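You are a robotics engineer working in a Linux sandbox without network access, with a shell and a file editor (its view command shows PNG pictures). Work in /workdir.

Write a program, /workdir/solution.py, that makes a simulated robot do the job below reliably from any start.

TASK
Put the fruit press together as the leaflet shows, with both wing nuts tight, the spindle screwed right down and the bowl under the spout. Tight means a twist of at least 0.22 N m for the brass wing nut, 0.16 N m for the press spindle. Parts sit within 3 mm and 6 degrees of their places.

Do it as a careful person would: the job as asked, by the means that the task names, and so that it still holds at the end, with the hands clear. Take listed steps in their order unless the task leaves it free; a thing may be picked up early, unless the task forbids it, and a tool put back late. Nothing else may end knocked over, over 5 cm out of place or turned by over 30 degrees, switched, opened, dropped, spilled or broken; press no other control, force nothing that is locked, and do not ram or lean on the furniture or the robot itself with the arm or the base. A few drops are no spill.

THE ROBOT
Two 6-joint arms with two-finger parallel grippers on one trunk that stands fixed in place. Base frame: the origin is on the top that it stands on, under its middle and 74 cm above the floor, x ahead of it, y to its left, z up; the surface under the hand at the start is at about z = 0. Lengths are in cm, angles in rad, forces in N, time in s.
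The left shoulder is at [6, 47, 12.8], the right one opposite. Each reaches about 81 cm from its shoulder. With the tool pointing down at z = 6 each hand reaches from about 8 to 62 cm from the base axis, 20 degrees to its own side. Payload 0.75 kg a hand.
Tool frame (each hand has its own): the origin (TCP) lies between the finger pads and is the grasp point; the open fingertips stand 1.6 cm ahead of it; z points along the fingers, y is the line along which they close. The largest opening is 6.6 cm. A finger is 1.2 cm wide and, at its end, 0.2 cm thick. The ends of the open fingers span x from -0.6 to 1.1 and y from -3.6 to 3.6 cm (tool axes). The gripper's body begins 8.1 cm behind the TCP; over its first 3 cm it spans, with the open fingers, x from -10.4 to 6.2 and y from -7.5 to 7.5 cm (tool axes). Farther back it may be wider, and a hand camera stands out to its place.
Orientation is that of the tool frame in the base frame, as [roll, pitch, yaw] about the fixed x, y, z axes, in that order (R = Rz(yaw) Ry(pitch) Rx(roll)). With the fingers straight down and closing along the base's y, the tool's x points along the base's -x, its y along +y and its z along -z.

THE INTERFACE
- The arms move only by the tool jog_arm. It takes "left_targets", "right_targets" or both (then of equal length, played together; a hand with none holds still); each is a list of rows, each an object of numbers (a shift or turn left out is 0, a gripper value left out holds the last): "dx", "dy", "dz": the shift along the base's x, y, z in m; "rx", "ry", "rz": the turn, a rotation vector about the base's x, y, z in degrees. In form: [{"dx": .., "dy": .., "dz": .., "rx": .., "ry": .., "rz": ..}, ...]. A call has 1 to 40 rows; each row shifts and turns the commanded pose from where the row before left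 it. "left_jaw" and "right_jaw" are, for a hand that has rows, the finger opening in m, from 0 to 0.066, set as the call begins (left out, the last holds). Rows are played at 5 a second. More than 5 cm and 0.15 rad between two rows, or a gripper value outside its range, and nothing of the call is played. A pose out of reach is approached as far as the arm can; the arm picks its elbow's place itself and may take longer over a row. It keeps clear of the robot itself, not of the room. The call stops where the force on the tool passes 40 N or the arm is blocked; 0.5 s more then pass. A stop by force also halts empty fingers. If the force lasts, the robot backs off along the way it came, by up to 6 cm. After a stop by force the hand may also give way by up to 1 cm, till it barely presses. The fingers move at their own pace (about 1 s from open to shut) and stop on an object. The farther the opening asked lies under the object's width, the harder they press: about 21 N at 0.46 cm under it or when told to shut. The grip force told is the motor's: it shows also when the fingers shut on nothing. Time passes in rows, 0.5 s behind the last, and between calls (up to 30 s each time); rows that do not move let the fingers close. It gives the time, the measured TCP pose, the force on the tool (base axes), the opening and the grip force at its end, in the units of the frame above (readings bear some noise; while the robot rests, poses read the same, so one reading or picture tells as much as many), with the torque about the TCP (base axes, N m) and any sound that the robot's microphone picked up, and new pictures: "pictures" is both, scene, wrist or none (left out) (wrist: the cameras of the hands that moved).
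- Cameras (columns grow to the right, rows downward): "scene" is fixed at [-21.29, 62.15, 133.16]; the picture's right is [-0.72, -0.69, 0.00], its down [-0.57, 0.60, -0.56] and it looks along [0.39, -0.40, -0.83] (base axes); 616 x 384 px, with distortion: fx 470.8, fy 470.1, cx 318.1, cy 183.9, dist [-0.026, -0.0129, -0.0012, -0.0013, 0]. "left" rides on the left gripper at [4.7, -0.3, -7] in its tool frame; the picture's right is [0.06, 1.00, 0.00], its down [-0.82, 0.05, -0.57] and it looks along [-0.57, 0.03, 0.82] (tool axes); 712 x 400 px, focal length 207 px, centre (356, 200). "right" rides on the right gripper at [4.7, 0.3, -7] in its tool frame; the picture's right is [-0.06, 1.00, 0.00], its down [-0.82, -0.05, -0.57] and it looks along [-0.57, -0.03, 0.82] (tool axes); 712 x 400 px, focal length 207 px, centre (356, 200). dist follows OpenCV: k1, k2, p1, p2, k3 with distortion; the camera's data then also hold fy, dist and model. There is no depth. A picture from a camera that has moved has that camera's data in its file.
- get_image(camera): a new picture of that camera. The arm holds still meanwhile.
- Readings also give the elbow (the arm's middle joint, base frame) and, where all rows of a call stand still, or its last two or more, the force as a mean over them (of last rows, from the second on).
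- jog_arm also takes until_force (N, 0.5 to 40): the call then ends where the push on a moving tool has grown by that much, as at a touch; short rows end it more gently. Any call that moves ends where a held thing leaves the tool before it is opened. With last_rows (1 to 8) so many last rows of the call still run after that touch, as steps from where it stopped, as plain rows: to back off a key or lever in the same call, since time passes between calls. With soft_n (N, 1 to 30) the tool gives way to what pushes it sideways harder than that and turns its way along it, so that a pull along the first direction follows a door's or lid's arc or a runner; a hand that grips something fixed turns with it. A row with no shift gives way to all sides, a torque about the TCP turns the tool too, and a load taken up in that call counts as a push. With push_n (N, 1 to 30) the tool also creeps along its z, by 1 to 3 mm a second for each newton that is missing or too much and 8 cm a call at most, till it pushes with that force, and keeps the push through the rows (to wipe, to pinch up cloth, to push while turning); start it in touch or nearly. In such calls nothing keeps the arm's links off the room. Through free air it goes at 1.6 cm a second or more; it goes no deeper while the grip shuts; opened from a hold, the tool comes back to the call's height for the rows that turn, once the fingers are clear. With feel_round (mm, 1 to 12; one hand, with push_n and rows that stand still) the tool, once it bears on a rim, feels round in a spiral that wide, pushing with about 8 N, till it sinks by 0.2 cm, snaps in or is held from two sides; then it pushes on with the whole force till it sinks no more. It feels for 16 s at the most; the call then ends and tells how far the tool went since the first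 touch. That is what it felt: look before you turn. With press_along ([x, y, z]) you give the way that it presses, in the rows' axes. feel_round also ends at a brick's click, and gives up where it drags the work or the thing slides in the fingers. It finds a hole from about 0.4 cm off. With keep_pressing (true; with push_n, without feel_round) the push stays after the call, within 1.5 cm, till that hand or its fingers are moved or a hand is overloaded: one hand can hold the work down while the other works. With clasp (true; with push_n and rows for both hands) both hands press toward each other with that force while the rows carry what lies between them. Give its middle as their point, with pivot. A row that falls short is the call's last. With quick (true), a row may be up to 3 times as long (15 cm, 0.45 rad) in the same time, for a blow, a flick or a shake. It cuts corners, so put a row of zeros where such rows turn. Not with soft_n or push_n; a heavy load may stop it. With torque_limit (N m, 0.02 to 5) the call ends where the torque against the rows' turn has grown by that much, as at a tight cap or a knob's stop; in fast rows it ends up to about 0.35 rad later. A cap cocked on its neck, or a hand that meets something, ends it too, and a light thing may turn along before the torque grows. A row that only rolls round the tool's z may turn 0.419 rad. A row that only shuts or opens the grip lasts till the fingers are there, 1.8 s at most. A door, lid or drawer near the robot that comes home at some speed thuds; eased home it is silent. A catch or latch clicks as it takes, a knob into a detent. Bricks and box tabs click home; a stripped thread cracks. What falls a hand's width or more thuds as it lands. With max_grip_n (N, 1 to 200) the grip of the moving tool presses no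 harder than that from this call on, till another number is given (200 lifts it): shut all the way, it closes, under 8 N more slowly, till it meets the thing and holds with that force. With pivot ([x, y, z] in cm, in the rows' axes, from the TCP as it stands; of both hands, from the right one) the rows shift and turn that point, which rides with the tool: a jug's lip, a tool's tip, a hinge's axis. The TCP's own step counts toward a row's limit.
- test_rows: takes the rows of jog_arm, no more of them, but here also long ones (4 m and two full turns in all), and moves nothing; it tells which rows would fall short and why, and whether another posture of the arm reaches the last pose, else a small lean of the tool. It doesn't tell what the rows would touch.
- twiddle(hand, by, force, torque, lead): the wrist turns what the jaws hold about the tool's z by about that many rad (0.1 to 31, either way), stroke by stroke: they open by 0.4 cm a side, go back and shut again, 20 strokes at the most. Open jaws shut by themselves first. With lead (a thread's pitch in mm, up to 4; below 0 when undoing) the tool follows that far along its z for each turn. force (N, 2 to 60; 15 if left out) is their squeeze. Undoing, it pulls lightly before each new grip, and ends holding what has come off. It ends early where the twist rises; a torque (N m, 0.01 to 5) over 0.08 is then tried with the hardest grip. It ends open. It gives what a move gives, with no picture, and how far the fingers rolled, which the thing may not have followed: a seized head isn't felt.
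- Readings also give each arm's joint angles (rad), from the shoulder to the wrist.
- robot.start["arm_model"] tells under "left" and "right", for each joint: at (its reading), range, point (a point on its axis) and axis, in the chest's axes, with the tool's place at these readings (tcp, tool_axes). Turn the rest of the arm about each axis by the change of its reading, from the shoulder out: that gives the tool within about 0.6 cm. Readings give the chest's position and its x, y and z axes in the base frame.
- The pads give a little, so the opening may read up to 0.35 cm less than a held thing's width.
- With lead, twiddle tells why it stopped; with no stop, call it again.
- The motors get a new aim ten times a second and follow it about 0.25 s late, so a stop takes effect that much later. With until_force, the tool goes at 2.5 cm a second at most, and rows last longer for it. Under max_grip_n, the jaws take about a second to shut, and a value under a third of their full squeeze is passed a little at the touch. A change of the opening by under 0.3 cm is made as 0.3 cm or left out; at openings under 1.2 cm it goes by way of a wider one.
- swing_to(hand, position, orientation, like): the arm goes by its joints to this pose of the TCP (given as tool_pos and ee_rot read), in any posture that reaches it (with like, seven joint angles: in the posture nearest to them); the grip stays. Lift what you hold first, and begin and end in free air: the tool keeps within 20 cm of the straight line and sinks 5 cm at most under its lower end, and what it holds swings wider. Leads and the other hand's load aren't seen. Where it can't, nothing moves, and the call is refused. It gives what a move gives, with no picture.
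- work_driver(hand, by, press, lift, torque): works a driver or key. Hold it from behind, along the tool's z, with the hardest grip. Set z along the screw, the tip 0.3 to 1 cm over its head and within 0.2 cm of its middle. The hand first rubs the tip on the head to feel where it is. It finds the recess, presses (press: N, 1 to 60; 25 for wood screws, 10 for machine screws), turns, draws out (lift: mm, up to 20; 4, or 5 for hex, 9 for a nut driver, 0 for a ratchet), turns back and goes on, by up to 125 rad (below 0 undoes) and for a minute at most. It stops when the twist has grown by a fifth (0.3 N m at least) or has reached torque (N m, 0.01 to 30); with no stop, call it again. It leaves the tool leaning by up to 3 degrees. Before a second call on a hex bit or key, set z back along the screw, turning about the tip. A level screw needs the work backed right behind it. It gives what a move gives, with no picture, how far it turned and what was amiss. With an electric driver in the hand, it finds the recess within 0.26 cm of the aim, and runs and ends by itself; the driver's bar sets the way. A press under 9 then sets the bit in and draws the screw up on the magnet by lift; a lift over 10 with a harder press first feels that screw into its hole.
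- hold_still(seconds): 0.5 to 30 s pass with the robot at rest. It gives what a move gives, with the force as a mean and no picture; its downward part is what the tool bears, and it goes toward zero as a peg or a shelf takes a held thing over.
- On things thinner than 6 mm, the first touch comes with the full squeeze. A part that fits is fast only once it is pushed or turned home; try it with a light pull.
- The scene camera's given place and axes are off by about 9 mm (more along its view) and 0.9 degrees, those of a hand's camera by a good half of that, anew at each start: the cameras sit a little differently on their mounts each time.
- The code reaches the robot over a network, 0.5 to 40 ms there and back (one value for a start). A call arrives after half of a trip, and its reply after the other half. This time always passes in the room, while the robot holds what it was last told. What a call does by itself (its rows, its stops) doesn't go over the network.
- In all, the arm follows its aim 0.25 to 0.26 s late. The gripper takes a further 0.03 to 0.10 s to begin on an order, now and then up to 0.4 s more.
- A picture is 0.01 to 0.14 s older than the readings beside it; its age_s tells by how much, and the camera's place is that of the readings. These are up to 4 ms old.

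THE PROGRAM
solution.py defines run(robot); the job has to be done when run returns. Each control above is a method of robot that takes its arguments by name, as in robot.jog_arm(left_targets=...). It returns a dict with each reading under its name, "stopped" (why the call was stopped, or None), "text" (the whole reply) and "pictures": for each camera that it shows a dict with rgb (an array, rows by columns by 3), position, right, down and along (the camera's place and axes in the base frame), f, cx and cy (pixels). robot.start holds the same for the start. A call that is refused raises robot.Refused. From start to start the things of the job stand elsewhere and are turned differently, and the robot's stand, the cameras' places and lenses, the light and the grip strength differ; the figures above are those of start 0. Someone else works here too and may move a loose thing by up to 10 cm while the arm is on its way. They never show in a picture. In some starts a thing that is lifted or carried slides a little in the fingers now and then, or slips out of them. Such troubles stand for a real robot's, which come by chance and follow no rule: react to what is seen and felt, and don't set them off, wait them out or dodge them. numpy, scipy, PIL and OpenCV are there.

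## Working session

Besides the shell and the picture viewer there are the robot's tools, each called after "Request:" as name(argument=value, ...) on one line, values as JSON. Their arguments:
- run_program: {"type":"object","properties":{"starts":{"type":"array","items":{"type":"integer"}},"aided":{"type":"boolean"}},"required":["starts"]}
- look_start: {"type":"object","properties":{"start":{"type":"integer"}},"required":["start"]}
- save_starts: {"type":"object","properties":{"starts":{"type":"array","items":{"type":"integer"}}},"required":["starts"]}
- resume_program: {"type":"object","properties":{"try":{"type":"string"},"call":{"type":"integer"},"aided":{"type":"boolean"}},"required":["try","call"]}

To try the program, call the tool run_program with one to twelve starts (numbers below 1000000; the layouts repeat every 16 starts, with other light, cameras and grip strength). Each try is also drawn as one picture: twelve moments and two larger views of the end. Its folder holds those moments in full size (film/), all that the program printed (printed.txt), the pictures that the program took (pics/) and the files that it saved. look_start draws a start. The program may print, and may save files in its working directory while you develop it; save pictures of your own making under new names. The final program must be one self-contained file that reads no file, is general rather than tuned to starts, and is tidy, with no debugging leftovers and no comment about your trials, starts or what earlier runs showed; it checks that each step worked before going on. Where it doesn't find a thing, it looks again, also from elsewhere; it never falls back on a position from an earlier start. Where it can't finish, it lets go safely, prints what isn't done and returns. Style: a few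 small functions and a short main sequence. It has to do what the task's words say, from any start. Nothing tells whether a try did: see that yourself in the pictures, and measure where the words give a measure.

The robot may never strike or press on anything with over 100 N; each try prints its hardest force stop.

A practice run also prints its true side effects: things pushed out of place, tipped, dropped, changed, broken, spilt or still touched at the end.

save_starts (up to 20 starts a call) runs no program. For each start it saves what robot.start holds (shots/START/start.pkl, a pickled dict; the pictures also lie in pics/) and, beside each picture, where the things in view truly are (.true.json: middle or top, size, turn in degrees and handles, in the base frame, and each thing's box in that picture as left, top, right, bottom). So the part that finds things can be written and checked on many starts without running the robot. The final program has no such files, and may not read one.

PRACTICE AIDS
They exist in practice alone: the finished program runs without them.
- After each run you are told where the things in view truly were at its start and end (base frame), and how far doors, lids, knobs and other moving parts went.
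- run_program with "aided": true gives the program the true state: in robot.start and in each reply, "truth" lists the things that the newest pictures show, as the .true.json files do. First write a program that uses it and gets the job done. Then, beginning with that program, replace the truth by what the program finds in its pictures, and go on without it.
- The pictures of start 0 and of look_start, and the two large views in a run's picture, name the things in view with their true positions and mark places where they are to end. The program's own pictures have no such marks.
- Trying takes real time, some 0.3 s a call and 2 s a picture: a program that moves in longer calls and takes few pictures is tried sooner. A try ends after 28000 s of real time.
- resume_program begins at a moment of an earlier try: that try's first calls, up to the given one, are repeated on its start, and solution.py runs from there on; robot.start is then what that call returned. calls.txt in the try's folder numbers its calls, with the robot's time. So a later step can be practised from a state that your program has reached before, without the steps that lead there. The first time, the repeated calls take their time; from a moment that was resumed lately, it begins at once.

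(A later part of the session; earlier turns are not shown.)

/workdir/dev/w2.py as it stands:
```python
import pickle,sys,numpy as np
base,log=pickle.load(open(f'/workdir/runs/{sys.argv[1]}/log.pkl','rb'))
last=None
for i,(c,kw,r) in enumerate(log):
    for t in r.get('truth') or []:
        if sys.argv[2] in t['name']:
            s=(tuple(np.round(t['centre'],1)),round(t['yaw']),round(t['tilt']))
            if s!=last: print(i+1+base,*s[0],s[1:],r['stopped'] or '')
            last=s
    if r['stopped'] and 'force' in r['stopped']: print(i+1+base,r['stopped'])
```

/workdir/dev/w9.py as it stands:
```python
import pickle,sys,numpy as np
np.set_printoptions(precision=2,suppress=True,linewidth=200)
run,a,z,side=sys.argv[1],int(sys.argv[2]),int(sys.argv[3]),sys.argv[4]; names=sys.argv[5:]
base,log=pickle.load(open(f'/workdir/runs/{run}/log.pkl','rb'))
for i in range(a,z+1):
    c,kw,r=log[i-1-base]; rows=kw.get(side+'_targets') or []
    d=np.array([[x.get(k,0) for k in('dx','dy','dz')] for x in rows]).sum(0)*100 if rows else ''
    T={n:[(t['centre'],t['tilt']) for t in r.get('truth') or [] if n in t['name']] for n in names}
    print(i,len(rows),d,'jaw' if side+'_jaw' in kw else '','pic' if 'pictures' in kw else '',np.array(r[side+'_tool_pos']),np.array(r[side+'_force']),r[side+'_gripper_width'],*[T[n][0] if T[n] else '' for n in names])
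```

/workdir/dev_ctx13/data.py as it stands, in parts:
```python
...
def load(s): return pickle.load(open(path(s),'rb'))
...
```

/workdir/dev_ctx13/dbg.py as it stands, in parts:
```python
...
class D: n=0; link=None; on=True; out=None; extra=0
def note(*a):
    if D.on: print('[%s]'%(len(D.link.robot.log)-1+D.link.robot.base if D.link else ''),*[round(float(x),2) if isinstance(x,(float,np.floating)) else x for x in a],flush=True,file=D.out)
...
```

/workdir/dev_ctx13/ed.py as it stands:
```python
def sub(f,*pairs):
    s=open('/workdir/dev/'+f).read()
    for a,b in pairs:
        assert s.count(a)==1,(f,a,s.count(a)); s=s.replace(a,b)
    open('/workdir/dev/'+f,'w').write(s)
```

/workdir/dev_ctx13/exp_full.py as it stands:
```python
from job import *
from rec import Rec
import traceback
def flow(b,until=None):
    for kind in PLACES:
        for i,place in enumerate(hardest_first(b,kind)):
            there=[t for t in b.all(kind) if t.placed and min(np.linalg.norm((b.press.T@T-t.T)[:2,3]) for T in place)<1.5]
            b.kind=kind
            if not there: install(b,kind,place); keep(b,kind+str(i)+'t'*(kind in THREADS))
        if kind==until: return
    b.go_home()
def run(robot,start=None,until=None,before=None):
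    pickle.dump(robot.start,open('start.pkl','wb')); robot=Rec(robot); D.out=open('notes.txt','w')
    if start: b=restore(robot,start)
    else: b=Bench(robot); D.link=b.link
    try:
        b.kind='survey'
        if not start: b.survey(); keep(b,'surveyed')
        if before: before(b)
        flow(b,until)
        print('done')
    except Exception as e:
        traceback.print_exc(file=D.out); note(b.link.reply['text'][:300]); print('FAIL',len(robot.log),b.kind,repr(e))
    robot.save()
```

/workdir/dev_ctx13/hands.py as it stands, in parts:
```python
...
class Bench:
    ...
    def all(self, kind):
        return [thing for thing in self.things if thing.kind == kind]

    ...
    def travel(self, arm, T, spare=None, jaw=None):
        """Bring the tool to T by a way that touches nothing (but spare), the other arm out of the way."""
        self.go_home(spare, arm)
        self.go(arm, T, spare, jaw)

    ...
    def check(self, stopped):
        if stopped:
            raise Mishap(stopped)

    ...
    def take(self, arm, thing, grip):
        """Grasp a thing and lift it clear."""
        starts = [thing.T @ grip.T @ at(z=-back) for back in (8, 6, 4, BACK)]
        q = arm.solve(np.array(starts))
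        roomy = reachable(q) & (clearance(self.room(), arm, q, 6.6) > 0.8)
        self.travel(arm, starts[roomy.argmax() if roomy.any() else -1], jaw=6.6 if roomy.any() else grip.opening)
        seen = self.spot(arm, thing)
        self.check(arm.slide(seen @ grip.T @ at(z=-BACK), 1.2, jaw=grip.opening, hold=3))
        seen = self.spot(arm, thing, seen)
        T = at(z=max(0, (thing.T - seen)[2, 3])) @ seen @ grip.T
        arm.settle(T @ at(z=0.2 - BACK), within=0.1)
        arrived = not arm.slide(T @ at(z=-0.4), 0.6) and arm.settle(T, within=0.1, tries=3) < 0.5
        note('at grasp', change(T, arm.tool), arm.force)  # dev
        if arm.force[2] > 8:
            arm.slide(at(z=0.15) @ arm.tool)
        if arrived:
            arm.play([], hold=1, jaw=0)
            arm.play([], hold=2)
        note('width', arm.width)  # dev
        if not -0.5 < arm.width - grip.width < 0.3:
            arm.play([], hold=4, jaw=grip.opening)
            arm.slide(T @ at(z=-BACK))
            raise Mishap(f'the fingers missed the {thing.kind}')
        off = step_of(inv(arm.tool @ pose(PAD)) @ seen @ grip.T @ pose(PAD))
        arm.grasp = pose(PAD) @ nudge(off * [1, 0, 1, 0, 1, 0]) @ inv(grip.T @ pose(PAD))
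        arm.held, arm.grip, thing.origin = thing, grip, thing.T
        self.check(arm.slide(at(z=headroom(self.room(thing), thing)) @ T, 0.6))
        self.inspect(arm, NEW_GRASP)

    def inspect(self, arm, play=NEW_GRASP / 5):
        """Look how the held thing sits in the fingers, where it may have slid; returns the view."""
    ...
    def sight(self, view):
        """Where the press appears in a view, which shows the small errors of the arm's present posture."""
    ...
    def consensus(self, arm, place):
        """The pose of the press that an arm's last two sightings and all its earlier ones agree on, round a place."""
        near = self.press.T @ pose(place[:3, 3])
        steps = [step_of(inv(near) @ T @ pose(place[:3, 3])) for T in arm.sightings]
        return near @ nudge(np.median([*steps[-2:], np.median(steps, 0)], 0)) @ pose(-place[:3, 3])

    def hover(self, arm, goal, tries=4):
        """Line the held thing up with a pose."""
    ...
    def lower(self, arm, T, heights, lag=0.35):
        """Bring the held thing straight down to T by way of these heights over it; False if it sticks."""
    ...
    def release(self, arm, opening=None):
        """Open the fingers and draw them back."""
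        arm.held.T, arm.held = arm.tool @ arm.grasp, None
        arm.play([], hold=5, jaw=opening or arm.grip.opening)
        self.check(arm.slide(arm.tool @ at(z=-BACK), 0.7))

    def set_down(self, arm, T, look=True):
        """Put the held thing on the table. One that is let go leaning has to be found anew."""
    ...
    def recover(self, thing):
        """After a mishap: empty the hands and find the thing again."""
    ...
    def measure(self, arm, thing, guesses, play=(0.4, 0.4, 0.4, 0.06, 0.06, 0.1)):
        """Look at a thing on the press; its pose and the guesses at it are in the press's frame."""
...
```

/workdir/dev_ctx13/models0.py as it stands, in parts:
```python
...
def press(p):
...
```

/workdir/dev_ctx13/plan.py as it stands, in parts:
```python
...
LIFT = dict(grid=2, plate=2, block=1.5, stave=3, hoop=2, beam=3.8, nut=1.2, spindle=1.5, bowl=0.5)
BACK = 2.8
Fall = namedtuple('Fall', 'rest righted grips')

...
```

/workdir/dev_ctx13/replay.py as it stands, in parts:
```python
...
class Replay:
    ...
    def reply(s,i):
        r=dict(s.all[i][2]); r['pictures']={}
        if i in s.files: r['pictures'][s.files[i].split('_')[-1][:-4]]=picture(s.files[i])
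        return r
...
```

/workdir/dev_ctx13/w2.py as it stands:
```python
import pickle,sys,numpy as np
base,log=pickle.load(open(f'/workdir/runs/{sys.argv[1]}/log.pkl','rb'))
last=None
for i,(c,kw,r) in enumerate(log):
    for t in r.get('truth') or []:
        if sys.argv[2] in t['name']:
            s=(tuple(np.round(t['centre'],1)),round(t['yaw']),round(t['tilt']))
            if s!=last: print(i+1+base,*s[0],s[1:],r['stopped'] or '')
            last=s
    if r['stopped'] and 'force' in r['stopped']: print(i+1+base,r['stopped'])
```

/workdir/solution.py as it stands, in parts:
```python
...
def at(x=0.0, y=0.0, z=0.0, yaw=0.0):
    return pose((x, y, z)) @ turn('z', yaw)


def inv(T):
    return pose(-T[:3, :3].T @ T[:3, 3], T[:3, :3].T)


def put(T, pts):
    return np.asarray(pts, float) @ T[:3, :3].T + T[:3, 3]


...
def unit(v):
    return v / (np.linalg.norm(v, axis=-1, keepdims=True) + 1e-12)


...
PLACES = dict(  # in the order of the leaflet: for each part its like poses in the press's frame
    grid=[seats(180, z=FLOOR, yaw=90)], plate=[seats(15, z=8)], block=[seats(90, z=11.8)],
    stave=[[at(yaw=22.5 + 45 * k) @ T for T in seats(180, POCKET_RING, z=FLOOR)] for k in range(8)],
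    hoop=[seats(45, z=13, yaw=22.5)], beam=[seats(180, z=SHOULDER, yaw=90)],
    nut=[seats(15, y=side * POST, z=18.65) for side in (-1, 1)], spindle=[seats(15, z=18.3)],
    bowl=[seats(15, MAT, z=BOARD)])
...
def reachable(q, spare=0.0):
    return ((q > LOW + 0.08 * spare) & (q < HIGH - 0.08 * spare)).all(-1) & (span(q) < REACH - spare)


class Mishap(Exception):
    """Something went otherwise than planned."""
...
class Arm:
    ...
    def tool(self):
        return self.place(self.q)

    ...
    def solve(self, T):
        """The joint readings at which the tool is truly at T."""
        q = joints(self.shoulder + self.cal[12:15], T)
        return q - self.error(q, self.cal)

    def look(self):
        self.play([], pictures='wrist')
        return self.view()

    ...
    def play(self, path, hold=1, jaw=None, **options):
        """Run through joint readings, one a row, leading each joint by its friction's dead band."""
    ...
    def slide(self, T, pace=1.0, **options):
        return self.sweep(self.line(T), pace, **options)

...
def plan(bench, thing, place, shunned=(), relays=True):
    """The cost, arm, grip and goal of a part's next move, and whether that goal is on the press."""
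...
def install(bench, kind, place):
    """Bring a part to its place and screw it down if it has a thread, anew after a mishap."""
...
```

```bash
cd /workdir; cat > dev/w11.py <<'E'
"""in which step does the plate drag the grid?"""
import pickle,glob,re,sys,numpy as np,collections
S=collections.defaultdict(list); tot=[]; ends=[]; N=[]
for d in sorted(glob.glob('/workdir/runs/'+sys.argv[1]+'_*')):
    try: base,log=pickle.load(open(d+'/log.pkl','rb'))
    except: continue
    txt=open(d+'/notes.txt').read(); K=dict((b,int(a)) for a,b in re.findall(r'\[(\d+)\] KEPT (\S+)',txt))
    if base or 'plate0' not in K: continue
    M=[(int(a),b) for a,b in re.findall(r'\[(\d+)\] (hover|lower|measure|held|SLID|at grasp)',txt)]
    def pos(i,n): return next((np.array(t['centre'][:2]) for t in log[i-1][2].get('truth') or [] if n in t['name']),None)
    last=first=pos(K['grid0'],'grid'); D=collections.defaultdict(lambda:np.zeros(2))
    for i in range(K['grid0'],K['plate0']+1):
        p=pos(i,'grid')
        if p is None: continue
        D[next(b for a,b in M if a>=i)]+=p-last; last=p
    for k in ('hover','lower','measure','held','SLID','at grasp'): S[k].append(D[k])
    off=lambda c:(c-(1,0)+2.5)%5-2.5
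    tot.append(last-first); ends.append(np.r_[off(last),off(pos(K['plate0'],'plate'))]); N.append(K['plate0']-K['grid0'])
for k,v in S.items(): print(k,np.mean(v,0).round(3),np.sqrt(np.mean(np.square(v),0)).round(3))
print(len(tot),'total',np.mean(tot,0).round(3),np.sqrt(np.mean(np.square(tot),0)).round(3),'calls',np.mean(N).round())
E=np.array(ends); print('grid',np.sort(np.hypot(*E[:,:2].T))[-8:].round(2),'plate',np.sort(np.hypot(*E[:,2:].T))[-8:].round(2),np.sqrt((E**2).mean(0)).round(3))
E
python dev/w11.py '04[1-9]'
```

```text
hover [0.01  0.015] [0.041 0.047]
lower [0.013 0.01 ] [0.048 0.063]
measure [0.   0.01] [0.018 0.052]
held [-0.005 -0.002] [0.029 0.013]
SLID [0. 0.] [0. 0.]
at grasp [0. 0.] [0. 0.]
60 total [0.018 0.033] [0.05  0.082] calls 38.0
grid [0.14 0.14 0.14 0.2  0.2  0.22 0.28 0.32] plate [0.14 0.14 0.14 0.14 0.2  0.2  0.2  0.22] [0.082 0.088 0.056 0.083]
```

```bash
cd /workdir/dev; python - <<'E'
from ed import sub
sub('hands.py',("""        T = at(z=max(0, (thing.T - seen)[2, 3])) @ seen @ grip.T
""","""        T = at(z=max(0, ((thing.T - seen) @ grip.T)[2, 3]) - DEEPER.get(thing.kind, 0)) @ seen @ grip.T
"""))
sub('plan.py',("""BACK = 2.8
""","""DEEPER = dict(spindle=0.3)  # a round shank is safe only well between the fingers, their tips on the table
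BACK = 2.8
"""))
E
cat > exp.py <<'E'
from exp_full import *
import exp_full,job
def seat_v(bench, arm, goal, v):
    kind = arm.held.kind
    above = at(z=LIFT[kind]) @ goal
    bench.travel(arm, bench.press.T @ above @ inv(arm.grasp))
    bench.hover(arm, bench.sight(bench.inspect(arm)) @ above, 1)
    bench.sight(bench.inspect(arm))
    T = bench.consensus(arm, goal) @ goal
    for k in range(5):
        if v==0:
            bench.hover(arm, at(z=0.35) @ T); ok=bench.lower(arm, T, (0.15, 0.06), 0.35)
        elif v==1:
            bench.hover(arm, at(z=0.6) @ T); ok=bench.lower(arm, T, (0.3,), 0.3); arm.play([],hold=3)
        else:
            bench.hover(arm, at(z=0.7) @ T,2); bench.hover(arm, at(z=0.35) @ T); arm.play([],hold=3); ok=(arm.tool@arm.grasp-T)[2,3]<0.55
        if ok and np.linalg.norm((arm.tool @ arm.grasp - T)[:2, 3]) < 0.1 + 0.03 * k:
            h=tp('plate')[2]-9.9
            bench.release(arm); return k,h
        bench.check(arm.slide(at(z=0.6) @ arm.tool, 0.4))
        bench.inspect(arm)
    raise Mishap('no')
def tp(n): return next((np.array(t['centre']) for t in D.link.reply.get('truth') or [] if n in t['name']),np.full(3,np.nan))
def spindle(b):
    th=b.all('spindle')[0]
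    if th.T[2,2]>.7: return
    for rep in range(2):
        cost,arm,grip,goal,last=plan(b,th,PLACES['spindle'][0]); T0=th.T
        b.take(arm,th,grip); b.inspect(arm)
        G=arm.grasp; p=put(inv(G),np.array([[0.85,0,1.54],[-0.29,0,1.54]])); z=inv(G)[:3,2]
        way=unit(z*[1,1,0]) if grip.width==1.4 else unit(z*[0,1,1]); p=p-(0 if grip.width==1.4 else np.array([0,0,6.2]))
        note('OVERLAP',grip.width,(p@way).round(2),arm.width)
        b.set_down(arm,T0)
def before(b):
    try: spindle(b)
    except Mishap as m: note('MISHAP',m); b.recover(b.all('spindle')[0])
    install(b,'grid',PLACES['grid'][0]); th=b.all('plate')[0]; T0=th.T
    for r in range(9):
        try:
            cost,arm,grip,goal,last=plan(b,th,PLACES['plate'][0])
            b.take(arm,th,grip)
            if not last: b.set_down(arm,goal); continue
            if r and reachable(arm.solve(at(z=4)@T0@inv(arm.grasp))): b.travel(arm,at(z=4)@T0@inv(arm.grasp))
            n=len(b.link.robot.log); arm.look(); g=tp('grid')
            k,h=seat_v(b,arm,goal,r%3); b.measure(arm,th,[goal])
            note('RESULT',r%3,k,h,len(b.link.robot.log)-n,*(tp('grid')-g)[:2],*((tp('plate')[:2]-(1,0)+2.5)%5-2.5))
        except Mishap as m: note('MISHAP',m); b.recover(th)
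    raise SystemError('end')
def run(robot): exp_full.run(robot,None,None,before)
E
cp stub.txt ../solution.py; python -c "import exp"
```

```text
(no output)
```

Request:
run_program(starts=[64,65,67,68,69,73,75,76,88,91], aided=true)

```text
start 64: the program ran to its end; ended at 771 s after 426 calls; force stops 0; side effects: none; picture: runs/053_start64/film.png
truly, at the start (base frame, cm): press stave middle [31.3, 21.2, 4.6], turned -63.0 degrees; press stave middle [33.2, 17.6, 4.6], turned -63.0 degrees; press stave middle [35.0, 14.1, 4.6], turned -63.0 degrees; press stave middle [36.9, 10.5, 4.6], turned -63.0 degrees; press stave middle [37.2, 24.2, 4.6], turned -63.0 degrees; press stave middle [39.0, 20.7, 4.6], turned -63.0 degrees; press stave middle [40.9, 17.1, 4.6], turned -63.0 degrees; press stave middle [42.7, 13.6, 4.6], turned -63.0 degrees; press hoop middle [64.4, 37.8, 0.9], turned 166.0 degrees; drain grid middle [21.8, 38.9, 0.8], turned -126.0 degrees; pressing plate middle [40.3, -36.2, 1.9], turned -7.0 degrees; packing block middle [29.8, -67.9, 1.2], turned -42.0 degrees; cross beam middle [51.3, -39.0, 1.1], turned -88.0 degrees; cider bowl middle [24.7, -40.1, 1.7], turned -91.0 degrees; brass wing nut middle [24.0, -54.7, 1.1], turned -91.0 degrees; brass wing nut middle [32.0, -55.8, 1.1], turned 142.0 degrees
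truly, at the end (base frame, cm): press stave middle [31.3, 21.2, 4.6], turned -63.0 degrees; press stave middle [33.2, 17.6, 4.6], turned -63.0 degrees; press stave middle [35.0, 14.1, 4.6], turned -63.0 degrees; press stave middle [36.9, 10.5, 4.6], turned -63.0 degrees; press stave middle [37.2, 24.2, 4.6], turned -63.0 degrees; press stave middle [39.0, 20.7, 4.6], turned -63.0 degrees; press stave middle [40.9, 17.1, 4.6], turned -63.0 degrees; press stave middle [42.7, 13.6, 4.6], turned -63.0 degrees; press hoop middle [64.4, 37.8, 0.9], turned 166.0 degrees; drain grid middle [40.9, -10.5, 7.2], turned -89.0 degrees; pressing plate middle [40.8, -10.0, 9.9], turned -10.0 degrees; packing block middle [29.8, -67.9, 1.2], turned -42.0 degrees; cross beam middle [51.3, -39.0, 1.1], turned -88.0 degrees; cider bowl middle [24.7, -40.1, 1.7], turned -91.0 degrees; brass wing nut middle [24.0, -54.7, 1.1], turned -91.0 degrees; brass wing nut middle [32.0, -55.8, 1.1], turned 142.0 degrees
FAIL 427 survey SystemError('end')

start 65: the program ran to its end; ended at 791 s after 458 calls; force stops 0; side effects: none; picture: runs/053_start65/film.png
truly, at the start (base frame, cm): press stave middle [42.4, 32.4, 4.6], turned -105.0 degrees; press stave middle [41.3, 28.5, 4.6], turned -105.0 degrees; press stave middle [40.3, 24.7, 4.6], turned -105.0 degrees; press stave middle [39.3, 20.8, 4.6], turned -105.0 degrees; press stave middle [48.7, 30.7, 4.6], turned -105.0 degrees; press stave middle [47.7, 26.9, 4.6], turned -105.0 degrees; press stave middle [46.7, 23.0, 4.6], turned -105.0 degrees; press stave middle [45.7, 19.1, 4.6], turned -105.0 degrees; press hoop middle [47.1, 50.9, 0.9], turned -51.0 degrees; drain grid middle [18.1, 26.7,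 0.8], turned -98.0 degrees; pressing plate middle [32.1, -23.4, 1.9], turned -95.0 degrees; packing block middle [18.3, -36.0, 1.2], turned 93.0 degrees; cross beam middle [46.8, -31.1, 1.1], turned -88.0 degrees; cider bowl middle [12.2, -13.3, 1.7], turned 104.0 degrees; brass wing nut middle [24.4, -41.3, 1.1], turned 131.0 degrees; brass wing nut middle [30.7, -56.7, 1.1], turned 124.0 degrees
truly, at the end (base frame, cm): press stave middle [42.4, 32.4, 4.6], turned -105.0 degrees; press stave middle [41.3, 28.5, 4.6], turned -105.0 degrees; press stave middle [40.3, 24.7, 4.6], turned -105.0 degrees; press stave middle [39.3, 20.8, 4.6], turned -105.0 degrees; press stave middle [48.7, 30.7, 4.6], turned -105.0 degrees; press stave middle [47.7, 26.9, 4.6], turned -105.0 degrees; press stave middle [46.7, 23.0, 4.6], turned -105.0 degrees; press stave middle [45.7, 19.1, 4.6], turned -105.0 degrees; press hoop middle [47.1, 50.9, 0.9], turned -51.0 degrees; drain grid middle [36.3, 0.0, 7.2], turned -89.0 degrees; pressing plate middle [36.1, 0.1, 9.9], turned -86.0 degrees; packing block middle [18.3, -36.0, 1.2], turned 93.0 degrees; cross beam middle [46.8, -31.1, 1.1], turned -88.0 degrees; cider bowl middle [12.2, -13.3, 1.7], turned 104.0 degrees; brass wing nut middle [24.4, -41.3, 1.1], turned 131.0 degrees; brass wing nut middle [30.7, -56.7, 1.1], turned 124.0 degrees
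FAIL 459 survey SystemError('end')

start 67: the program ran to its end; ended at 615 s after 403 calls; force stops 0; side effects: none; picture: runs/053_start67/film.png
truly, at the start (base frame, cm): press stave middle [42.9, 42.6, 4.6], turned -99.0 degrees; press stave middle [42.3, 38.6, 4.6], turned -99.0 degrees; press stave middle [41.7, 34.7, 4.6], turned -99.0 degrees; press stave middle [41.0, 30.7, 4.6], turned -99.0 degrees; press stave middle [49.5, 41.5, 4.6], turned -99.0 degrees; press stave middle [48.8, 37.5, 4.6], turned -99.0 degrees; press stave middle [48.2, 33.6, 4.6], turned -99.0 degrees; press stave middle [47.5, 29.7, 4.6], turned -99.0 degrees; press hoop middle [58.6, 59.9, 0.9], turned 134.0 degrees; drain grid middle [22.7, 41.4, 0.8], turned 126.0 degrees; pressing plate middle [39.8, -13.4, 1.9], turned 19.0 degrees; packing block middle [21.5, -20.4, 1.2], turned 4.0 degrees; cross beam middle [51.7, -25.7, 1.1], turned -90.0 degrees; cider bowl middle [23.4, -11.4, 1.7], turned -138.0 degrees; brass wing nut middle [31.6, -32.4, 1.1], turned -25.0 degrees; brass wing nut middle [18.7, -34.2, 1.1], turned 20.0 degrees
truly, at the end (base frame, cm): press stave middle [42.9, 42.6, 4.6], turned -99.0 degrees; press stave middle [42.3, 38.6, 4.6], turned -99.0 degrees; press stave middle [41.7, 34.7, 4.6], turned -99.0 degrees; press stave middle [41.0, 30.7, 4.6], turned -99.0 degrees; press stave middle [49.5, 41.5, 4.6], turned -99.0 degrees; press stave middle [48.8, 37.5, 4.6], turned -99.0 degrees; press stave middle [48.2, 33.6, 4.6], turned -99.0 degrees; press stave middle [47.5, 29.7, 4.6], turned -99.0 degrees; press hoop middle [58.6, 59.9, 0.9], turned 134.0 degrees; drain grid middle [40.9, 10.1, 7.2], turned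 -89.0 degrees; pressing plate middle [41.2, 9.9, 9.9], turned 32.0 degrees; packing block middle [21.5, -20.4, 1.2], turned 4.0 degrees; cross beam middle [51.7, -25.7, 1.1], turned -90.0 degrees; cider bowl middle [23.4, -11.4, 1.7], turned -138.0 degrees; brass wing nut middle [31.6, -32.4, 1.1], turned -25.0 degrees; brass wing nut middle [18.7, -34.2, 1.1], turned 20.0 degrees
FAIL 404 survey SystemError('end')

start 68: the program ran to its end; ended at 663 s after 426 calls; force stops 0; side effects: none; picture: runs/053_start68/film.png
truly, at the start (base frame, cm): press stave middle [45.9, 31.1, 4.6], turned -83.0 degrees; press stave middle [46.4, 27.1, 4.6], turned -83.0 degrees; press stave middle [46.9, 23.2, 4.6], turned -83.0 degrees; press stave middle [47.3, 19.2, 4.6], turned -83.0 degrees; press stave middle [52.5, 31.9, 4.6], turned -83.0 degrees; press stave middle [52.9, 27.9, 4.6], turned -83.0 degrees; press stave middle [53.4, 23.9, 4.6], turned -83.0 degrees; press stave middle [53.9, 20.0, 4.6], turned -83.0 degrees; press hoop middle [51.1, 47.8, 0.9], turned -171.0 degrees; drain grid middle [30.2, 25.6, 0.8], turned -137.0 degrees; pressing plate middle [35.8, -27.1, 1.9], turned 166.0 degrees; packing block middle [16.7, -13.3, 1.2], turned 50.0 degrees; cross beam middle [50.8, -33.4, 1.1], turned -94.0 degrees; cider bowl middle [19.8, -29.4, 1.7], turned 9.0 degrees; brass wing nut middle [29.6, -39.6, 1.1], turned -76.0 degrees; brass wing nut middle [34.2, -41.4, 1.1], turned 91.0 degrees
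truly, at the end (base frame, cm): press stave middle [45.9, 31.1, 4.6], turned -83.0 degrees; press stave middle [46.4, 27.1, 4.6], turned -83.0 degrees; press stave middle [46.9, 23.2, 4.6], turned -83.0 degrees; press stave middle [47.3, 19.2, 4.6], turned -83.0 degrees; press stave middle [52.5, 31.9, 4.6], turned -83.0 degrees; press stave middle [52.9, 27.9, 4.6], turned -83.0 degrees; press stave middle [53.4, 23.9, 4.6], turned -83.0 degrees; press stave middle [53.9, 20.0, 4.6], turned -83.0 degrees; press hoop middle [51.1, 47.8, 0.9], turned -171.0 degrees; drain grid middle [41.0, 0.0, 7.2], turned 89.0 degrees; pressing plate middle [41.0, 0.0, 9.9], turned 155.0 degrees; packing block middle [16.7, -13.3, 1.2], turned 50.0 degrees; cross beam middle [50.8, -33.4, 1.1], turned -94.0 degrees; cider bowl middle [19.8, -29.4, 1.7], turned 9.0 degrees; brass wing nut middle [29.6, -39.6, 1.1], turned -76.0 degrees; brass wing nut middle [34.2, -41.4, 1.1], turned 91.0 degrees
FAIL 427 survey SystemError('end')

start 69: the program ran to its end; ended at 690 s after 368 calls; force stops 0; side effects: none; picture: runs/053_start69/film.png
truly, at the start (base frame, cm): press stave middle [36.2, 33.6, 4.6], turned -74.0 degrees; press stave middle [37.3, 29.7, 4.6], turned -74.0 degrees; press stave middle [38.4, 25.9, 4.6], turned -74.0 degrees; press stave middle [39.5, 22.0, 4.6], turned -74.0 degrees; press stave middle [42.5, 35.4, 4.6], turned -74.0 degrees; press stave middle [43.6, 31.5, 4.6], turned -74.0 degrees; press stave middle [44.7, 27.7, 4.6], turned -74.0 degrees; press stave middle [45.8, 23.9, 4.6], turned -74.0 degrees; press hoop middle [63.0, 48.1, 0.9], turned 108.0 degrees; drain grid middle [37.9, 51.2, 0.8], turned 55.0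 degrees; pressing plate middle [36.0, -28.5, 1.9], turned -137.0 degrees; packing block middle [16.4, -17.6, 1.2], turned -66.0 degrees; cross beam middle [49.6, -36.7, 1.1], turned 81.0 degrees; cider bowl middle [7.5, -21.4, 1.7], turned 150.0 degrees; brass wing nut middle [20.8, -32.1, 1.1], turned -69.0 degrees; brass wing nut middle [24.2, -54.0, 1.1], turned 11.0 degrees
truly, at the end (base frame, cm): press stave middle [36.2, 33.6, 4.6], turned -74.0 degrees; press stave middle [37.3, 29.7, 4.6], turned -74.0 degrees; press stave middle [38.4, 25.9, 4.6], turned -74.0 degrees; press stave middle [39.5, 22.0, 4.6], turned -74.0 degrees; press stave middle [42.5, 35.4, 4.6], turned -74.0 degrees; press stave middle [43.6, 31.5, 4.6], turned -74.0 degrees; press stave middle [44.7, 27.7, 4.6], turned -74.0 degrees; press stave middle [45.8, 23.9, 4.6], turned -74.0 degrees; press hoop middle [63.0, 48.1, 0.9], turned 108.0 degrees; drain grid middle [41.0, 0.2, 7.2], turned -89.0 degrees; pressing plate middle [41.1, 0.1, 9.9], turned 94.0 degrees; packing block middle [16.4, -17.6, 1.2], turned -66.0 degrees; cross beam middle [49.6, -36.7, 1.1], turned 81.0 degrees; cider bowl middle [7.5, -21.4, 1.7], turned 150.0 degrees; brass wing nut middle [20.8, -32.1, 1.1], turned -69.0 degrees; brass wing nut middle [24.2, -54.0, 1.1], turned 11.0 degrees
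FAIL 369 survey SystemError('end')

start 73: the program ran to its end; ended at 802 s after 531 calls; force stops 0; side effects: none; picture: runs/053_start73/film.png
truly, at the start (base frame, cm): press stave middle [37.8, 31.2, 4.6], turned -88.0 degrees; press stave middle [37.9, 27.2, 4.6], turned -88.0 degrees; press stave middle [38.0, 23.2, 4.6], turned -88.0 degrees; press stave middle [38.1, 19.2, 4.6], turned -88.0 degrees; press stave middle [44.4, 31.4, 4.6], turned -88.0 degrees; press stave middle [44.5, 27.4, 4.6], turned -88.0 degrees; press stave middle [44.6, 23.4, 4.6], turned -88.0 degrees; press stave middle [44.7, 19.4, 4.6], turned -88.0 degrees; press hoop middle [56.1, 48.7, 0.9], turned 38.0 degrees; drain grid middle [18.7, 35.1, 0.8], turned -127.0 degrees; pressing plate middle [39.5, -24.7, 1.9], turned -68.0 degrees; packing block middle [19.6, -33.2, 1.2], turned -90.0 degrees; cross beam middle [51.7, -31.7, 1.1], turned -94.0 degrees; cider bowl middle [22.2, -19.9, 1.7], turned -90.0 degrees; brass wing nut middle [43.4, -36.4, 1.1], turned 100.0 degrees; brass wing nut middle [35.3, -56.0, 1.1], turned -49.0 degrees
truly, at the end (base frame, cm): press stave middle [37.8, 31.2, 4.6], turned -88.0 degrees; press stave middle [37.9, 27.2, 4.6], turned -88.0 degrees; press stave middle [38.0, 23.2, 4.6], turned -88.0 degrees; press stave middle [38.1, 19.2, 4.6], turned -88.0 degrees; press stave middle [44.4, 31.4, 4.6], turned -88.0 degrees; press stave middle [44.5, 27.4, 4.6], turned -88.0 degrees; press stave middle [44.6, 23.4, 4.6], turned -88.0 degrees; press stave middle [44.7, 19.4, 4.6], turned -88.0 degrees; press hoop middle [56.1, 48.7, 0.9], turned 38.0 degrees; drain grid middle [40.9, -0.2, 7.2], turned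 89.0 degrees; pressing plate middle [40.9, -0.1, 9.9], turned -161.0 degrees; packing block middle [19.6, -33.2, 1.2], turned -90.0 degrees; cross beam middle [51.7, -31.6, 1.1], turned -93.0 degrees; cider bowl middle [22.2, -19.9, 1.7], turned -90.0 degrees; brass wing nut middle [43.4, -36.4, 1.1], turned 100.0 degrees; brass wing nut middle [35.3, -56.0, 1.1], turned -49.0 degrees
FAIL 532 survey SystemError('end')

start 75: the program ran to its end; ended at 579 s after 367 calls; force stops 0; side effects: none; picture: runs/053_start75/film.png
truly, at the start (base frame, cm): press stave middle [33.3, 35.3, 4.6], turned -87.0 degrees; press stave middle [33.5, 31.3, 4.6], turned -87.0 degrees; press stave middle [33.7, 27.3, 4.6], turned -87.0 degrees; press stave middle [33.9, 23.3, 4.6], turned -87.0 degrees; press stave middle [39.8, 35.6, 4.6], turned -87.0 degrees; press stave middle [40.0, 31.6, 4.6], turned -87.0 degrees; press stave middle [40.2, 27.6, 4.6], turned -87.0 degrees; press stave middle [40.4, 23.6, 4.6], turned -87.0 degrees; press hoop middle [42.8, 53.8, 0.9], turned -172.0 degrees; drain grid middle [8.7, 21.8, 0.8], turned -171.0 degrees; pressing plate middle [33.0, -16.1, 1.9], turned -144.0 degrees; packing block middle [39.7, -32.3, 1.2], turned -95.0 degrees; cross beam middle [46.0, -25.8, 1.1], turned -89.0 degrees; cider bowl middle [13.9, -20.7, 1.7], turned -84.0 degrees; brass wing nut middle [21.6, -28.1, 1.1], turned -15.0 degrees; brass wing nut middle [17.5, -37.5, 1.1], turned -131.0 degrees
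truly, at the end (base frame, cm): press stave middle [33.3, 35.3, 4.6], turned -87.0 degrees; press stave middle [33.5, 31.3, 4.6], turned -87.0 degrees; press stave middle [33.7, 27.3, 4.6], turned -87.0 degrees; press stave middle [33.9, 23.3, 4.6], turned -87.0 degrees; press stave middle [39.8, 35.6, 4.6], turned -87.0 degrees; press stave middle [40.0, 31.6, 4.6], turned -87.0 degrees; press stave middle [40.2, 27.6, 4.6], turned -87.0 degrees; press stave middle [40.4, 23.6, 4.6], turned -87.0 degrees; press hoop middle [42.8, 53.8, 0.9], turned -172.0 degrees; drain grid middle [36.0, 5.2, 7.2], turned -91.0 degrees; pressing plate middle [36.0, 5.0, 9.9], turned -143.0 degrees; packing block middle [39.7, -32.3, 1.2], turned -95.0 degrees; cross beam middle [46.0, -25.8, 1.1], turned -89.0 degrees; cider bowl middle [13.9, -20.7, 1.7], turned -84.0 degrees; brass wing nut middle [21.6, -28.1, 1.1], turned -15.0 degrees; brass wing nut middle [17.5, -37.5, 1.1], turned -131.0 degrees
FAIL 368 survey SystemError('end')

start 76: the program ran to its end; ended at 733 s after 438 calls; force stops 0; side effects: none; picture: runs/053_start76/film.png
truly, at the start (base frame, cm): press stave middle [33.1, 32.4, 4.6], turned -86.0 degrees; press stave middle [33.4, 28.4, 4.6], turned -86.0 degrees; press stave middle [33.7, 24.4, 4.6], turned -86.0 degrees; press stave middle [33.9, 20.4, 4.6], turned -86.0 degrees; press stave middle [39.7, 32.8, 4.6], turned -86.0 degrees; press stave middle [40.0, 28.8, 4.6], turned -86.0 degrees; press stave middle [40.2, 24.8, 4.6], turned -86.0 degrees; press stave middle [40.5, 20.9, 4.6], turned -86.0 degrees; press hoop middle [57.3, 35.6, 0.9], turned -93.0 degrees; drain grid middle [34.0, 44.1, 0.8], turned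 103.0 degrees; pressing plate middle [39.4, -27.9, 1.9], turned -86.0 degrees; packing block middle [21.3, -22.8, 1.2], turned -167.0 degrees; cross beam middle [50.4, -32.1, 1.1], turned -87.0 degrees; cider bowl middle [13.5, -27.4, 1.7], turned 105.0 degrees; brass wing nut middle [25.0, -34.3, 1.1], turned 95.0 degrees; brass wing nut middle [22.3, -44.8, 1.1], turned 25.0 degrees
truly, at the end (base frame, cm): press stave middle [33.1, 32.4, 4.6], turned -86.0 degrees; press stave middle [33.4, 28.4, 4.6], turned -86.0 degrees; press stave middle [33.7, 24.4, 4.6], turned -86.0 degrees; press stave middle [33.9, 20.4, 4.6], turned -86.0 degrees; press stave middle [39.7, 32.8, 4.6], turned -86.0 degrees; press stave middle [40.0, 28.8, 4.6], turned -86.0 degrees; press stave middle [40.2, 24.8, 4.6], turned -86.0 degrees; press stave middle [40.5, 20.9, 4.6], turned -86.0 degrees; press hoop middle [57.3, 35.6, 0.9], turned -93.0 degrees; drain grid middle [40.8, -0.1, 7.2], turned 89.0 degrees; pressing plate middle [41.0, -0.3, 9.9], turned -46.0 degrees; packing block middle [21.3, -22.8, 1.2], turned -167.0 degrees; cross beam middle [50.4, -32.1, 1.1], turned -87.0 degrees; cider bowl middle [13.5, -27.4, 1.7], turned 105.0 degrees; brass wing nut middle [25.0, -34.3, 1.1], turned 95.0 degrees; brass wing nut middle [22.3, -44.8, 1.1], turned 25.0 degrees
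FAIL 439 survey SystemError('end')

start 88: the program ran to its end; ended at 686 s after 420 calls; force stops 0; side effects: none; picture: runs/053_start88/film.png
truly, at the start (base frame, cm): press stave middle [37.8, 20.8, 4.6], turned -87.0 degrees; press stave middle [38.0, 16.9, 4.6], turned -87.0 degrees; press stave middle [38.2, 12.9, 4.6], turned -87.0 degrees; press stave middle [38.4, 8.9, 4.6], turned -87.0 degrees; press stave middle [44.4, 21.2, 4.6], turned -87.0 degrees; press stave middle [44.6, 17.2, 4.6], turned -87.0 degrees; press stave middle [44.8, 13.2, 4.6], turned -87.0 degrees; press stave middle [45.0, 9.2, 4.6], turned -87.0 degrees; press hoop middle [55.1, 36.4, 0.9], turned -22.0 degrees; drain grid middle [19.3, 26.4, 0.8], turned -139.0 degrees; pressing plate middle [16.7, -27.7, 1.9], turned 45.0 degrees; packing block middle [32.2, -69.8, 1.2], turned 92.0 degrees; cross beam middle [50.7, -39.5, 1.1], turned -85.0 degrees; cider bowl middle [28.6, -44.0, 1.7], turned 179.0 degrees; brass wing nut middle [34.7, -53.7, 1.1], turned -133.0 degrees; brass wing nut middle [51.9, -67.4, 1.1], turned 87.0 degrees
truly, at the end (base frame, cm): press stave middle [37.8, 20.8, 4.6], turned -87.0 degrees; press stave middle [38.0, 16.9, 4.6], turned -87.0 degrees; press stave middle [38.2, 12.9, 4.6], turned -87.0 degrees; press stave middle [38.4, 8.9, 4.6], turned -87.0 degrees; press stave middle [44.4, 21.2, 4.6], turned -87.0 degrees; press stave middle [44.6, 17.2, 4.6], turned -87.0 degrees; press stave middle [44.8, 13.2, 4.6], turned -87.0 degrees; press stave middle [45.0, 9.2, 4.6], turned -87.0 degrees; press hoop middle [55.1, 36.4, 0.9], turned -22.0 degrees; drain grid middle [40.8, -10.4, 7.2], turned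 -92.0 degrees; pressing plate middle [41.0, -10.1, 9.9], turned 35.0 degrees; packing block middle [32.2, -69.8, 1.2], turned 92.0 degrees; cross beam middle [50.7, -39.5, 1.1], turned -85.0 degrees; cider bowl middle [28.6, -44.0, 1.7], turned 179.0 degrees; brass wing nut middle [34.7, -53.7, 1.1], turned -133.0 degrees; brass wing nut middle [51.9, -67.4, 1.1], turned 87.0 degrees
FAIL 421 survey SystemError('end')

start 91: the program ran to its end; ended at 577 s after 369 calls; force stops 0; side effects: none; picture: runs/053_start91/film.png
truly, at the start (base frame, cm): press stave middle [33.3, 35.3, 4.6], turned -87.0 degrees; press stave middle [33.5, 31.3, 4.6], turned -87.0 degrees; press stave middle [33.7, 27.3, 4.6], turned -87.0 degrees; press stave middle [33.9, 23.3, 4.6], turned -87.0 degrees; press stave middle [39.9, 35.6, 4.6], turned -87.0 degrees; press stave middle [40.1, 31.6, 4.6], turned -87.0 degrees; press stave middle [40.3, 27.6, 4.6], turned -87.0 degrees; press stave middle [40.5, 23.6, 4.6], turned -87.0 degrees; press hoop middle [42.8, 53.8, 0.9], turned -172.0 degrees; drain grid middle [8.7, 21.8, 0.8], turned -171.0 degrees; pressing plate middle [33.0, -16.1, 1.9], turned -144.0 degrees; packing block middle [39.7, -32.3, 1.2], turned -95.0 degrees; cross beam middle [45.9, -25.8, 1.1], turned -89.0 degrees; cider bowl middle [13.9, -20.7, 1.7], turned -84.0 degrees; brass wing nut middle [21.6, -28.1, 1.1], turned -15.0 degrees; brass wing nut middle [17.5, -37.5, 1.1], turned -132.0 degrees
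truly, at the end (base frame, cm): press stave middle [33.3, 35.3, 4.6], turned -87.0 degrees; press stave middle [33.5, 31.3, 4.6], turned -87.0 degrees; press stave middle [33.7, 27.3, 4.6], turned -87.0 degrees; press stave middle [33.9, 23.3, 4.6], turned -87.0 degrees; press stave middle [39.9, 35.6, 4.6], turned -87.0 degrees; press stave middle [40.1, 31.6, 4.6], turned -87.0 degrees; press stave middle [40.3, 27.6, 4.6], turned -87.0 degrees; press stave middle [40.5, 23.6, 4.6], turned -87.0 degrees; press hoop middle [42.8, 53.8, 0.9], turned -172.0 degrees; drain grid middle [36.0, 5.1, 7.2], turned -89.0 degrees; pressing plate middle [36.0, 5.0, 9.9], turned -145.0 degrees; packing block middle [39.7, -32.3, 1.2], turned -95.0 degrees; cross beam middle [45.9, -25.8, 1.1], turned -89.0 degrees; cider bowl middle [13.9, -20.7, 1.7], turned -84.0 degrees; brass wing nut middle [21.6, -28.1, 1.1], turned -15.0 degrees; brass wing nut middle [17.5, -37.5, 1.1], turned -132.0 degrees
FAIL 370 survey SystemError('end')
```

```bash
cd /workdir
grep -h -E "OVERLAP|MISHAP" runs/053*/notes.txt | cut -c1-110 | tr '\n' ';'; echo; python - <<'E'
import glob,numpy as np
np.set_printoptions(precision=3,suppress=True,linewidth=200)
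A=np.array([l.split()[2:] for f in glob.glob('/workdir/runs/053*/notes.txt') for l in open(f) if 'RESULT' in l],float)
for v in range(3):
    B=A[A[:,0]==v]; print(v,len(B),'retries',B[:,1].mean().round(2),'h',np.nanmean(B[:,2]).round(2),'contact',np.mean(B[:,2]<0.05).round(2),'calls',B[:,3].mean().round(1),'drag rms',np.sqrt(np.nanmean(B[:,4:6]**2,0)),np.sort(np.hypot(*B[:,4:6].T))[-4:],'plate',np.sqrt(np.nanmean(B[:,6:]**2,0)),np.sort(np.hypot(*B[:,6:].T))[-4:])
E
```

```text
[35] OVERLAP 1.4 [0.32 0.69] 1.3;[62] OVERLAP 1.4 [0.65 0.11] 1.3;[30] OVERLAP 1.4 [0.83 0.62] 1.3;[51] OVERLAP 1.4 [0.8  0.54] 1.3;[35] OVERLAP 1.4 [0.2  0.73] 1.31;[58] OVERLAP 1.4 [-0.04  0.49] 1.3;[31] OVERLAP 1.4 [0.28 0.83] 1.29;[51] OVERLAP 1.4 [0.09 0.64] 1.29;[30] OVERLAP 1.2 [0.88 0.78] 1.08;[49] OVERLAP 1.2 [0.81 0.71] 1.08;[94] MISHAP the plate is not where it was;[33] OVERLAP 1.4 [0.86 0.32] 1.3;[58] OVERLAP 1.4 [0.83 0.24] 1.3;[71] MISHAP the grid is not where it was T [14.1 29.2  0.8] y-121 t0 f0.0;[31] OVERLAP 1.4 [0.75 0.55] 1.29;[53] OVERLAP 1.4 [0.58 0.38] 1.29;[326] MISHAP the fingers missed the plate;[22] MISHAP the spindle is not where it was;[33] OVERLAP 1.2 [0.79 0.69] 1.11;[54] OVERLAP 1.2 [0.69 0.58] 1.11;[29] OVERLAP 1.4 [0.7 0.5] 1.3;[50] OVERLAP 1.4 [0.82 0.63] 1.3;
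0 29 retries 0.62 h 0.1 contact 0.45 calls 19.9 drag rms [0.058 0.061] [0.141 0.283   nan   nan] plate [0.059 0.056] [0.141 0.141 0.141 0.2  ]
1 29 retries 1.0 h 0.23 contact 0.07 calls 23.5 drag rms [0.052 0.071] [0.316   nan   nan   nan] plate [0.083 0.074] [0.141 0.2   0.2   0.2  ]
2 30 retries 0.8 h 0.27 contact 0.1 calls 24.3 drag rms [0.038 0.033] [0.1 nan nan nan] plate [0.111 0.102] [0.224 0.224 0.3   0.361]
```

```bash
cd /workdir; for s in 64 88; do grep RESULT runs/053_start$s/notes.txt | tr '\n' ';'; echo; python dev/w2.py 053_start$s grid | tail -14 | tr '\n' ';'; echo; done; grep -h RESULT runs/053*/notes.txt | awk '$7>0.15||$7<-0.15||$8>0.15||$8<-0.15' | grep -v nan
```

```text
[152] RESULT 0 0 0.1 16 0.1 0.0 0.0 0.0;[192] RESULT 1 1 0.6 25 -0.1 -0.3 0.0 -0.2;[220] RESULT 2 0 0.2 16 0.0 0.0 -0.1 0.0;[249] RESULT 0 0 0.1 13 0.0 0.0 0.0 0.1;[277] RESULT 1 0 0.4 16 0.1 0.0 0.2 0.0;[326] RESULT 2 2 0.4 33 0.0 0.0 0.1 -0.1;[357] RESULT 0 0 0.2 14 0.0 0.0 0.0 0.0;[384] RESULT 1 0 0.1 14 0.0 0.0 0.0 0.0;[426] RESULT 2 1 0.3 27 -0.1 0.0 -0.2 0.0;
118 41.1 -10.0 7.6 (-90, 1) ;119 40.9 -10.1 7.4 (-90, 0) ;120 41.0 -10.1 7.3 (-90, 0) ;121 41.0 -9.9 7.4 (-90, 1) ;122 41.0 -9.9 7.2 (-90, 0) ;149 41.1 -9.9 7.2 (-90, 0) ;190 41.0 -10.2 7.2 (-88, 0) ;232 41.0 -10.3 7.2 (-89, 0) ;275 41.1 -10.3 7.2 (-88, 0) ;341 41.0 -10.3 7.2 (-88, 0) ;366 41.0 -10.4 7.2 (-88, 0) ;368 41.0 -10.4 7.2 (-89, 0) ;397 41.0 -10.5 7.2 (-88, 0) ;424 40.9 -10.5 7.2 (-89, 0) ;
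[143] RESULT 0 0 0.0 16 0.0 0.0 0.0 0.0;[179] RESULT 1 1 0.2 21 0.0 0.0 0.1 0.1;[213] RESULT 2 0 0.1 17 0.0 0.0 -0.1 0.0;[255] RESULT 0 2 0.0 29 0.0 0.0 0.0 0.0;[283] RESULT 1 0 0.3 16 0.0 0.0 0.0 0.1;[313] RESULT 2 0 0.1 18 0.0 0.0 -0.1 0.0;[344] RESULT 0 0 0.0 15 0.0 -0.1 0.0 0.0;[390] RESULT 1 2 0.1 32 0.0 0.0 0.0 -0.1;[420] RESULT 2 0 0.2 16 0.0 0.0 0.0 -0.1;
104 40.9 -10.0 8.9 (-90, 0) ;106 41.1 -10.0 8.7 (-90, 0) ;107 40.9 -10.2 8.6 (-90, 1) ;108 41.2 -10.0 7.2 (-90, 0) ;109 41.0 -10.0 7.2 (-90, 0) ;192 41.0 -10.1 7.2 (-91, 0) ;224 40.9 -10.2 7.2 (-91, 0) ;247 40.9 -10.3 7.2 (-91, 0) ;252 40.9 -10.2 7.2 (-91, 0) ;263 40.9 -10.3 7.2 (-91, 0) ;341 40.9 -10.4 7.2 (-91, 0) ;354 40.9 -10.3 7.2 (-91, 0) ;356 40.8 -10.4 7.2 (-91, 0) ;418 40.8 -10.4 7.2 (-92, 0) ;
[192] RESULT 1 1 0.6 25 -0.1 -0.3 0.0 -0.2
[358] RESULT 0 3 0.0 42 -0.2 -0.2 0.0 0.0
```

```bash
cd /workdir; python dev/w9.py 041_start43 86 93 right grid plate | cut -c1-150; echo; python dev/w9.py 042_start61 78 84 right grid plate| cut -c1-150; echo; python dev/w9.py 053_start64 186 191 right grid plate| cut -c1-150;  echo; python dev/w9.py 044_start67 75 84 right grid plate| cut -c1-150
```

```text
86 3 [ 0.02 -0.03  0.6 ]   [35.95  4.57 12.71] [-4.1 -7.5 -3.2] 3.1 ([36.1, 5.0, 7.2], 0) ([35.9, 4.7, 10.2], 1)
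87 1 [0 0 0]  pic [35.96  4.57 12.71] [-4.1 -6.7 -4. ] 3.1 ([36.1, 5.0, 7.2], 0) ([35.9, 4.8, 10.2], 1)
88 2 [-0.38  0.57 -0.06]   [36.08  4.92 12.68] [-3.7 -6.2 -3.1] 3.1 ([36.1, 5.0, 7.2], 0) ([36.1, 5.1, 10.1], 1)
89 3 [-0.08 -0.03  0.07]   [36.02  4.91 12.75] [-4.3 -6.3 -3.6] 3.1 ([36.1, 5.0, 7.2], 0) ([36.0, 5.1, 10.2], 1)
90 2 [ 0.23 -0.39 -0.66]   [35.89  4.93 12.54] [-2.4 -3.9 -0.7] 3.1 ([36.1, 5.1, 7.3], 1) ([35.9, 5.1, 10.0], 1)
91 2 [ 0.13 -0.04  0.66]   [35.98  4.98 12.45] [2.5 6.2 3.4] 3.1 ([36.2, 5.2, 7.2], 0) ([36.0, 5.1, 9.9], 0)
92 5 [0 0 0] jaw  [36.05  4.89 12.32] [2.8 5.8 1.1] 5.36 ([36.2, 5.2, 7.2], 0) ([36.0, 5.1, 9.9], 0)
93 7 [ 0.01 -0.75  3.07]   [36.01  4.08 14.43] [-0.3  1.  -2. ] 5.36 ([36.2, 5.2, 7.2], 0) ([36.0, 5.1, 9.9], 0)

78 0    [ 23.49 -49.08  30.38] [-0.1  0.2 -0.3] 6.6 ([31.0, 5.0, 7.2], 0) ([31.0, 5.0, 10.4], 1)
79 0    [ 23.49 -49.08  30.38] [ 0.4  0.7 -0.4] 6.6 ([31.0, 5.0, 7.2], 0) ([31.0, 4.9, 10.5], 1)
80 0    [ 23.49 -49.08  30.38] [-0.3  0.2 -0.3] 6.6 ([31.0, 5.0, 7.2], 0) ([30.9, 5.1, 10.1], 0)
81 0    [ 23.49 -49.08  30.38] [ 0.8 -0.7  1. ] 6.6 ([31.0, 5.0, 7.2], 0) ([31.1, 5.0, 10.1], 0)
82 0    [ 23.49 -49.08  30.38] [-0.1  0.2  0.3] 6.6 ([31.0, 5.2, 7.2], 0) ([31.1, 5.2, 9.9], 0)
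83 0    [ 23.5  -49.1   30.39] [ 0.  -1.   0.5] 6.6 ([31.0, 5.2, 7.2], 0) ([31.1, 5.2, 9.9], 0)
84 0   pic [ 23.5  -49.1   30.39] [0.  0.8 0. ] 6.6 ([31.0, 5.2, 7.2], 0) ([31.1, 5.2, 9.9], 0)

186 3 [-0.08 -0.07 -0.02]   [41.   -9.21 12.34] [1.7 2.8 0. ] 3.08 ([41.1, -9.9, 7.2], 0) ([41.1, -10.0, 10.4], 1)
187 3 [0.14 0.22 0.49]   [40.9  -9.31 12.32] [-2.1 -2.1 -2.9] 3.08 ([41.1, -9.9, 7.2], 0) ([41.0, -10.1, 10.4], 1)
188 2 [-0.19  0.4  -0.19]   [41.01 -9.2  12.4 ] [-2.8 -3.3 -2.9] 3.08 ([41.1, -9.9, 7.2], 0) ([41.1, -10.0, 10.5], 1)
189 3 [0 0 0]   [41.02 -9.18 12.42] [-2.2 -2.3 -2.5] 3.08 ([41.1, -9.9, 7.2], 0) ([41.1, -10.0, 10.5], 1)
190 5 [0 0 0] jaw  [41.07 -9.03 12.58] [-2.1 -2.6 -1.1] 5.37 ([41.0, -10.2, 7.2], 0) ([41.0, -10.2, 9.9], 0)
191 8 [-0.4   0.14  3.92]   [40.8  -8.86 15.4 ] [ 0.9 -0.5 -2.7] 5.37 ([41.0, -10.2, 7.2], 0) ([41.0, -10.2, 9.9], 0)

75 3 [-0.09  0.05 -0.13]   [40.52 10.33 12.36] [-0.2  0.4 -1. ] 3.11 ([41.0, 10.0, 7.2], 0) ([41.1, 10.0, 10.4], 1)
76 3 [-0.05  0.03 -0.12]   [40.51 10.56 12.15] [ 2.5  5.2 -0.8] 3.11 ([41.0, 10.0, 7.2], 0) ([41.1, 10.3, 10.2], 0)
77 3 [-0.09 -0.33 -0.18]   [40.41 10.39 11.88] [3.2 9.5 0.4] 3.11 ([41.0, 10.0, 7.2], 0) ([41.0, 10.1, 9.9], 0)
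78 2 [-0.44  0.21  0.05]   [40.39 10.24 11.89] [ 0.9  1.2 -1. ] 3.11 ([40.9, 9.8, 7.2], 0) ([40.9, 9.9, 9.9], 0)
79 2 [ 0.6  -0.2   0.06]   [40.53 10.21 11.92] [ 1.9  5.3 -1.6] 3.11 ([40.9, 9.8, 7.2], 0) ([41.1, 9.9, 10.0], 0)
80 3 [0.06 0.19 1.2 ]   [40.65 10.3  13.04] [-2.3 -5.1 -4.2] 3.11 ([40.9, 9.8, 7.2], 0) ([41.2, 10.0, 11.1], 0)
81 1 [0 0 0]  pic [40.66 10.31 13.07] [-1.8 -5.5 -3.4] 3.11 ([40.9, 9.8, 7.2], 0) ([41.2, 10.0, 11.1], 0)
82 3 [-0.66  0.1  -2.32]   [40.63 10.25 11.87] [2.2 6.3 5.2] 3.11 ([41.0, 9.9, 7.2], 0) ([41.2, 9.9, 9.9], 0)
83 3 [-0.14  0.31  0.83]   [40.23 10.39 11.94] [-0.8 -2.5 -2.1] 3.1 ([41.0, 9.9, 7.2], 0) ([40.8, 10.1, 10.0], 1)
84 3 [0.27 0.02 0.29]   [40.53 10.41 12.48] [-3.  -9.4 -3.6] 3.1 ([41.0, 9.9, 7.2], 0) ([41.1, 10.1, 10.5], 1)
```

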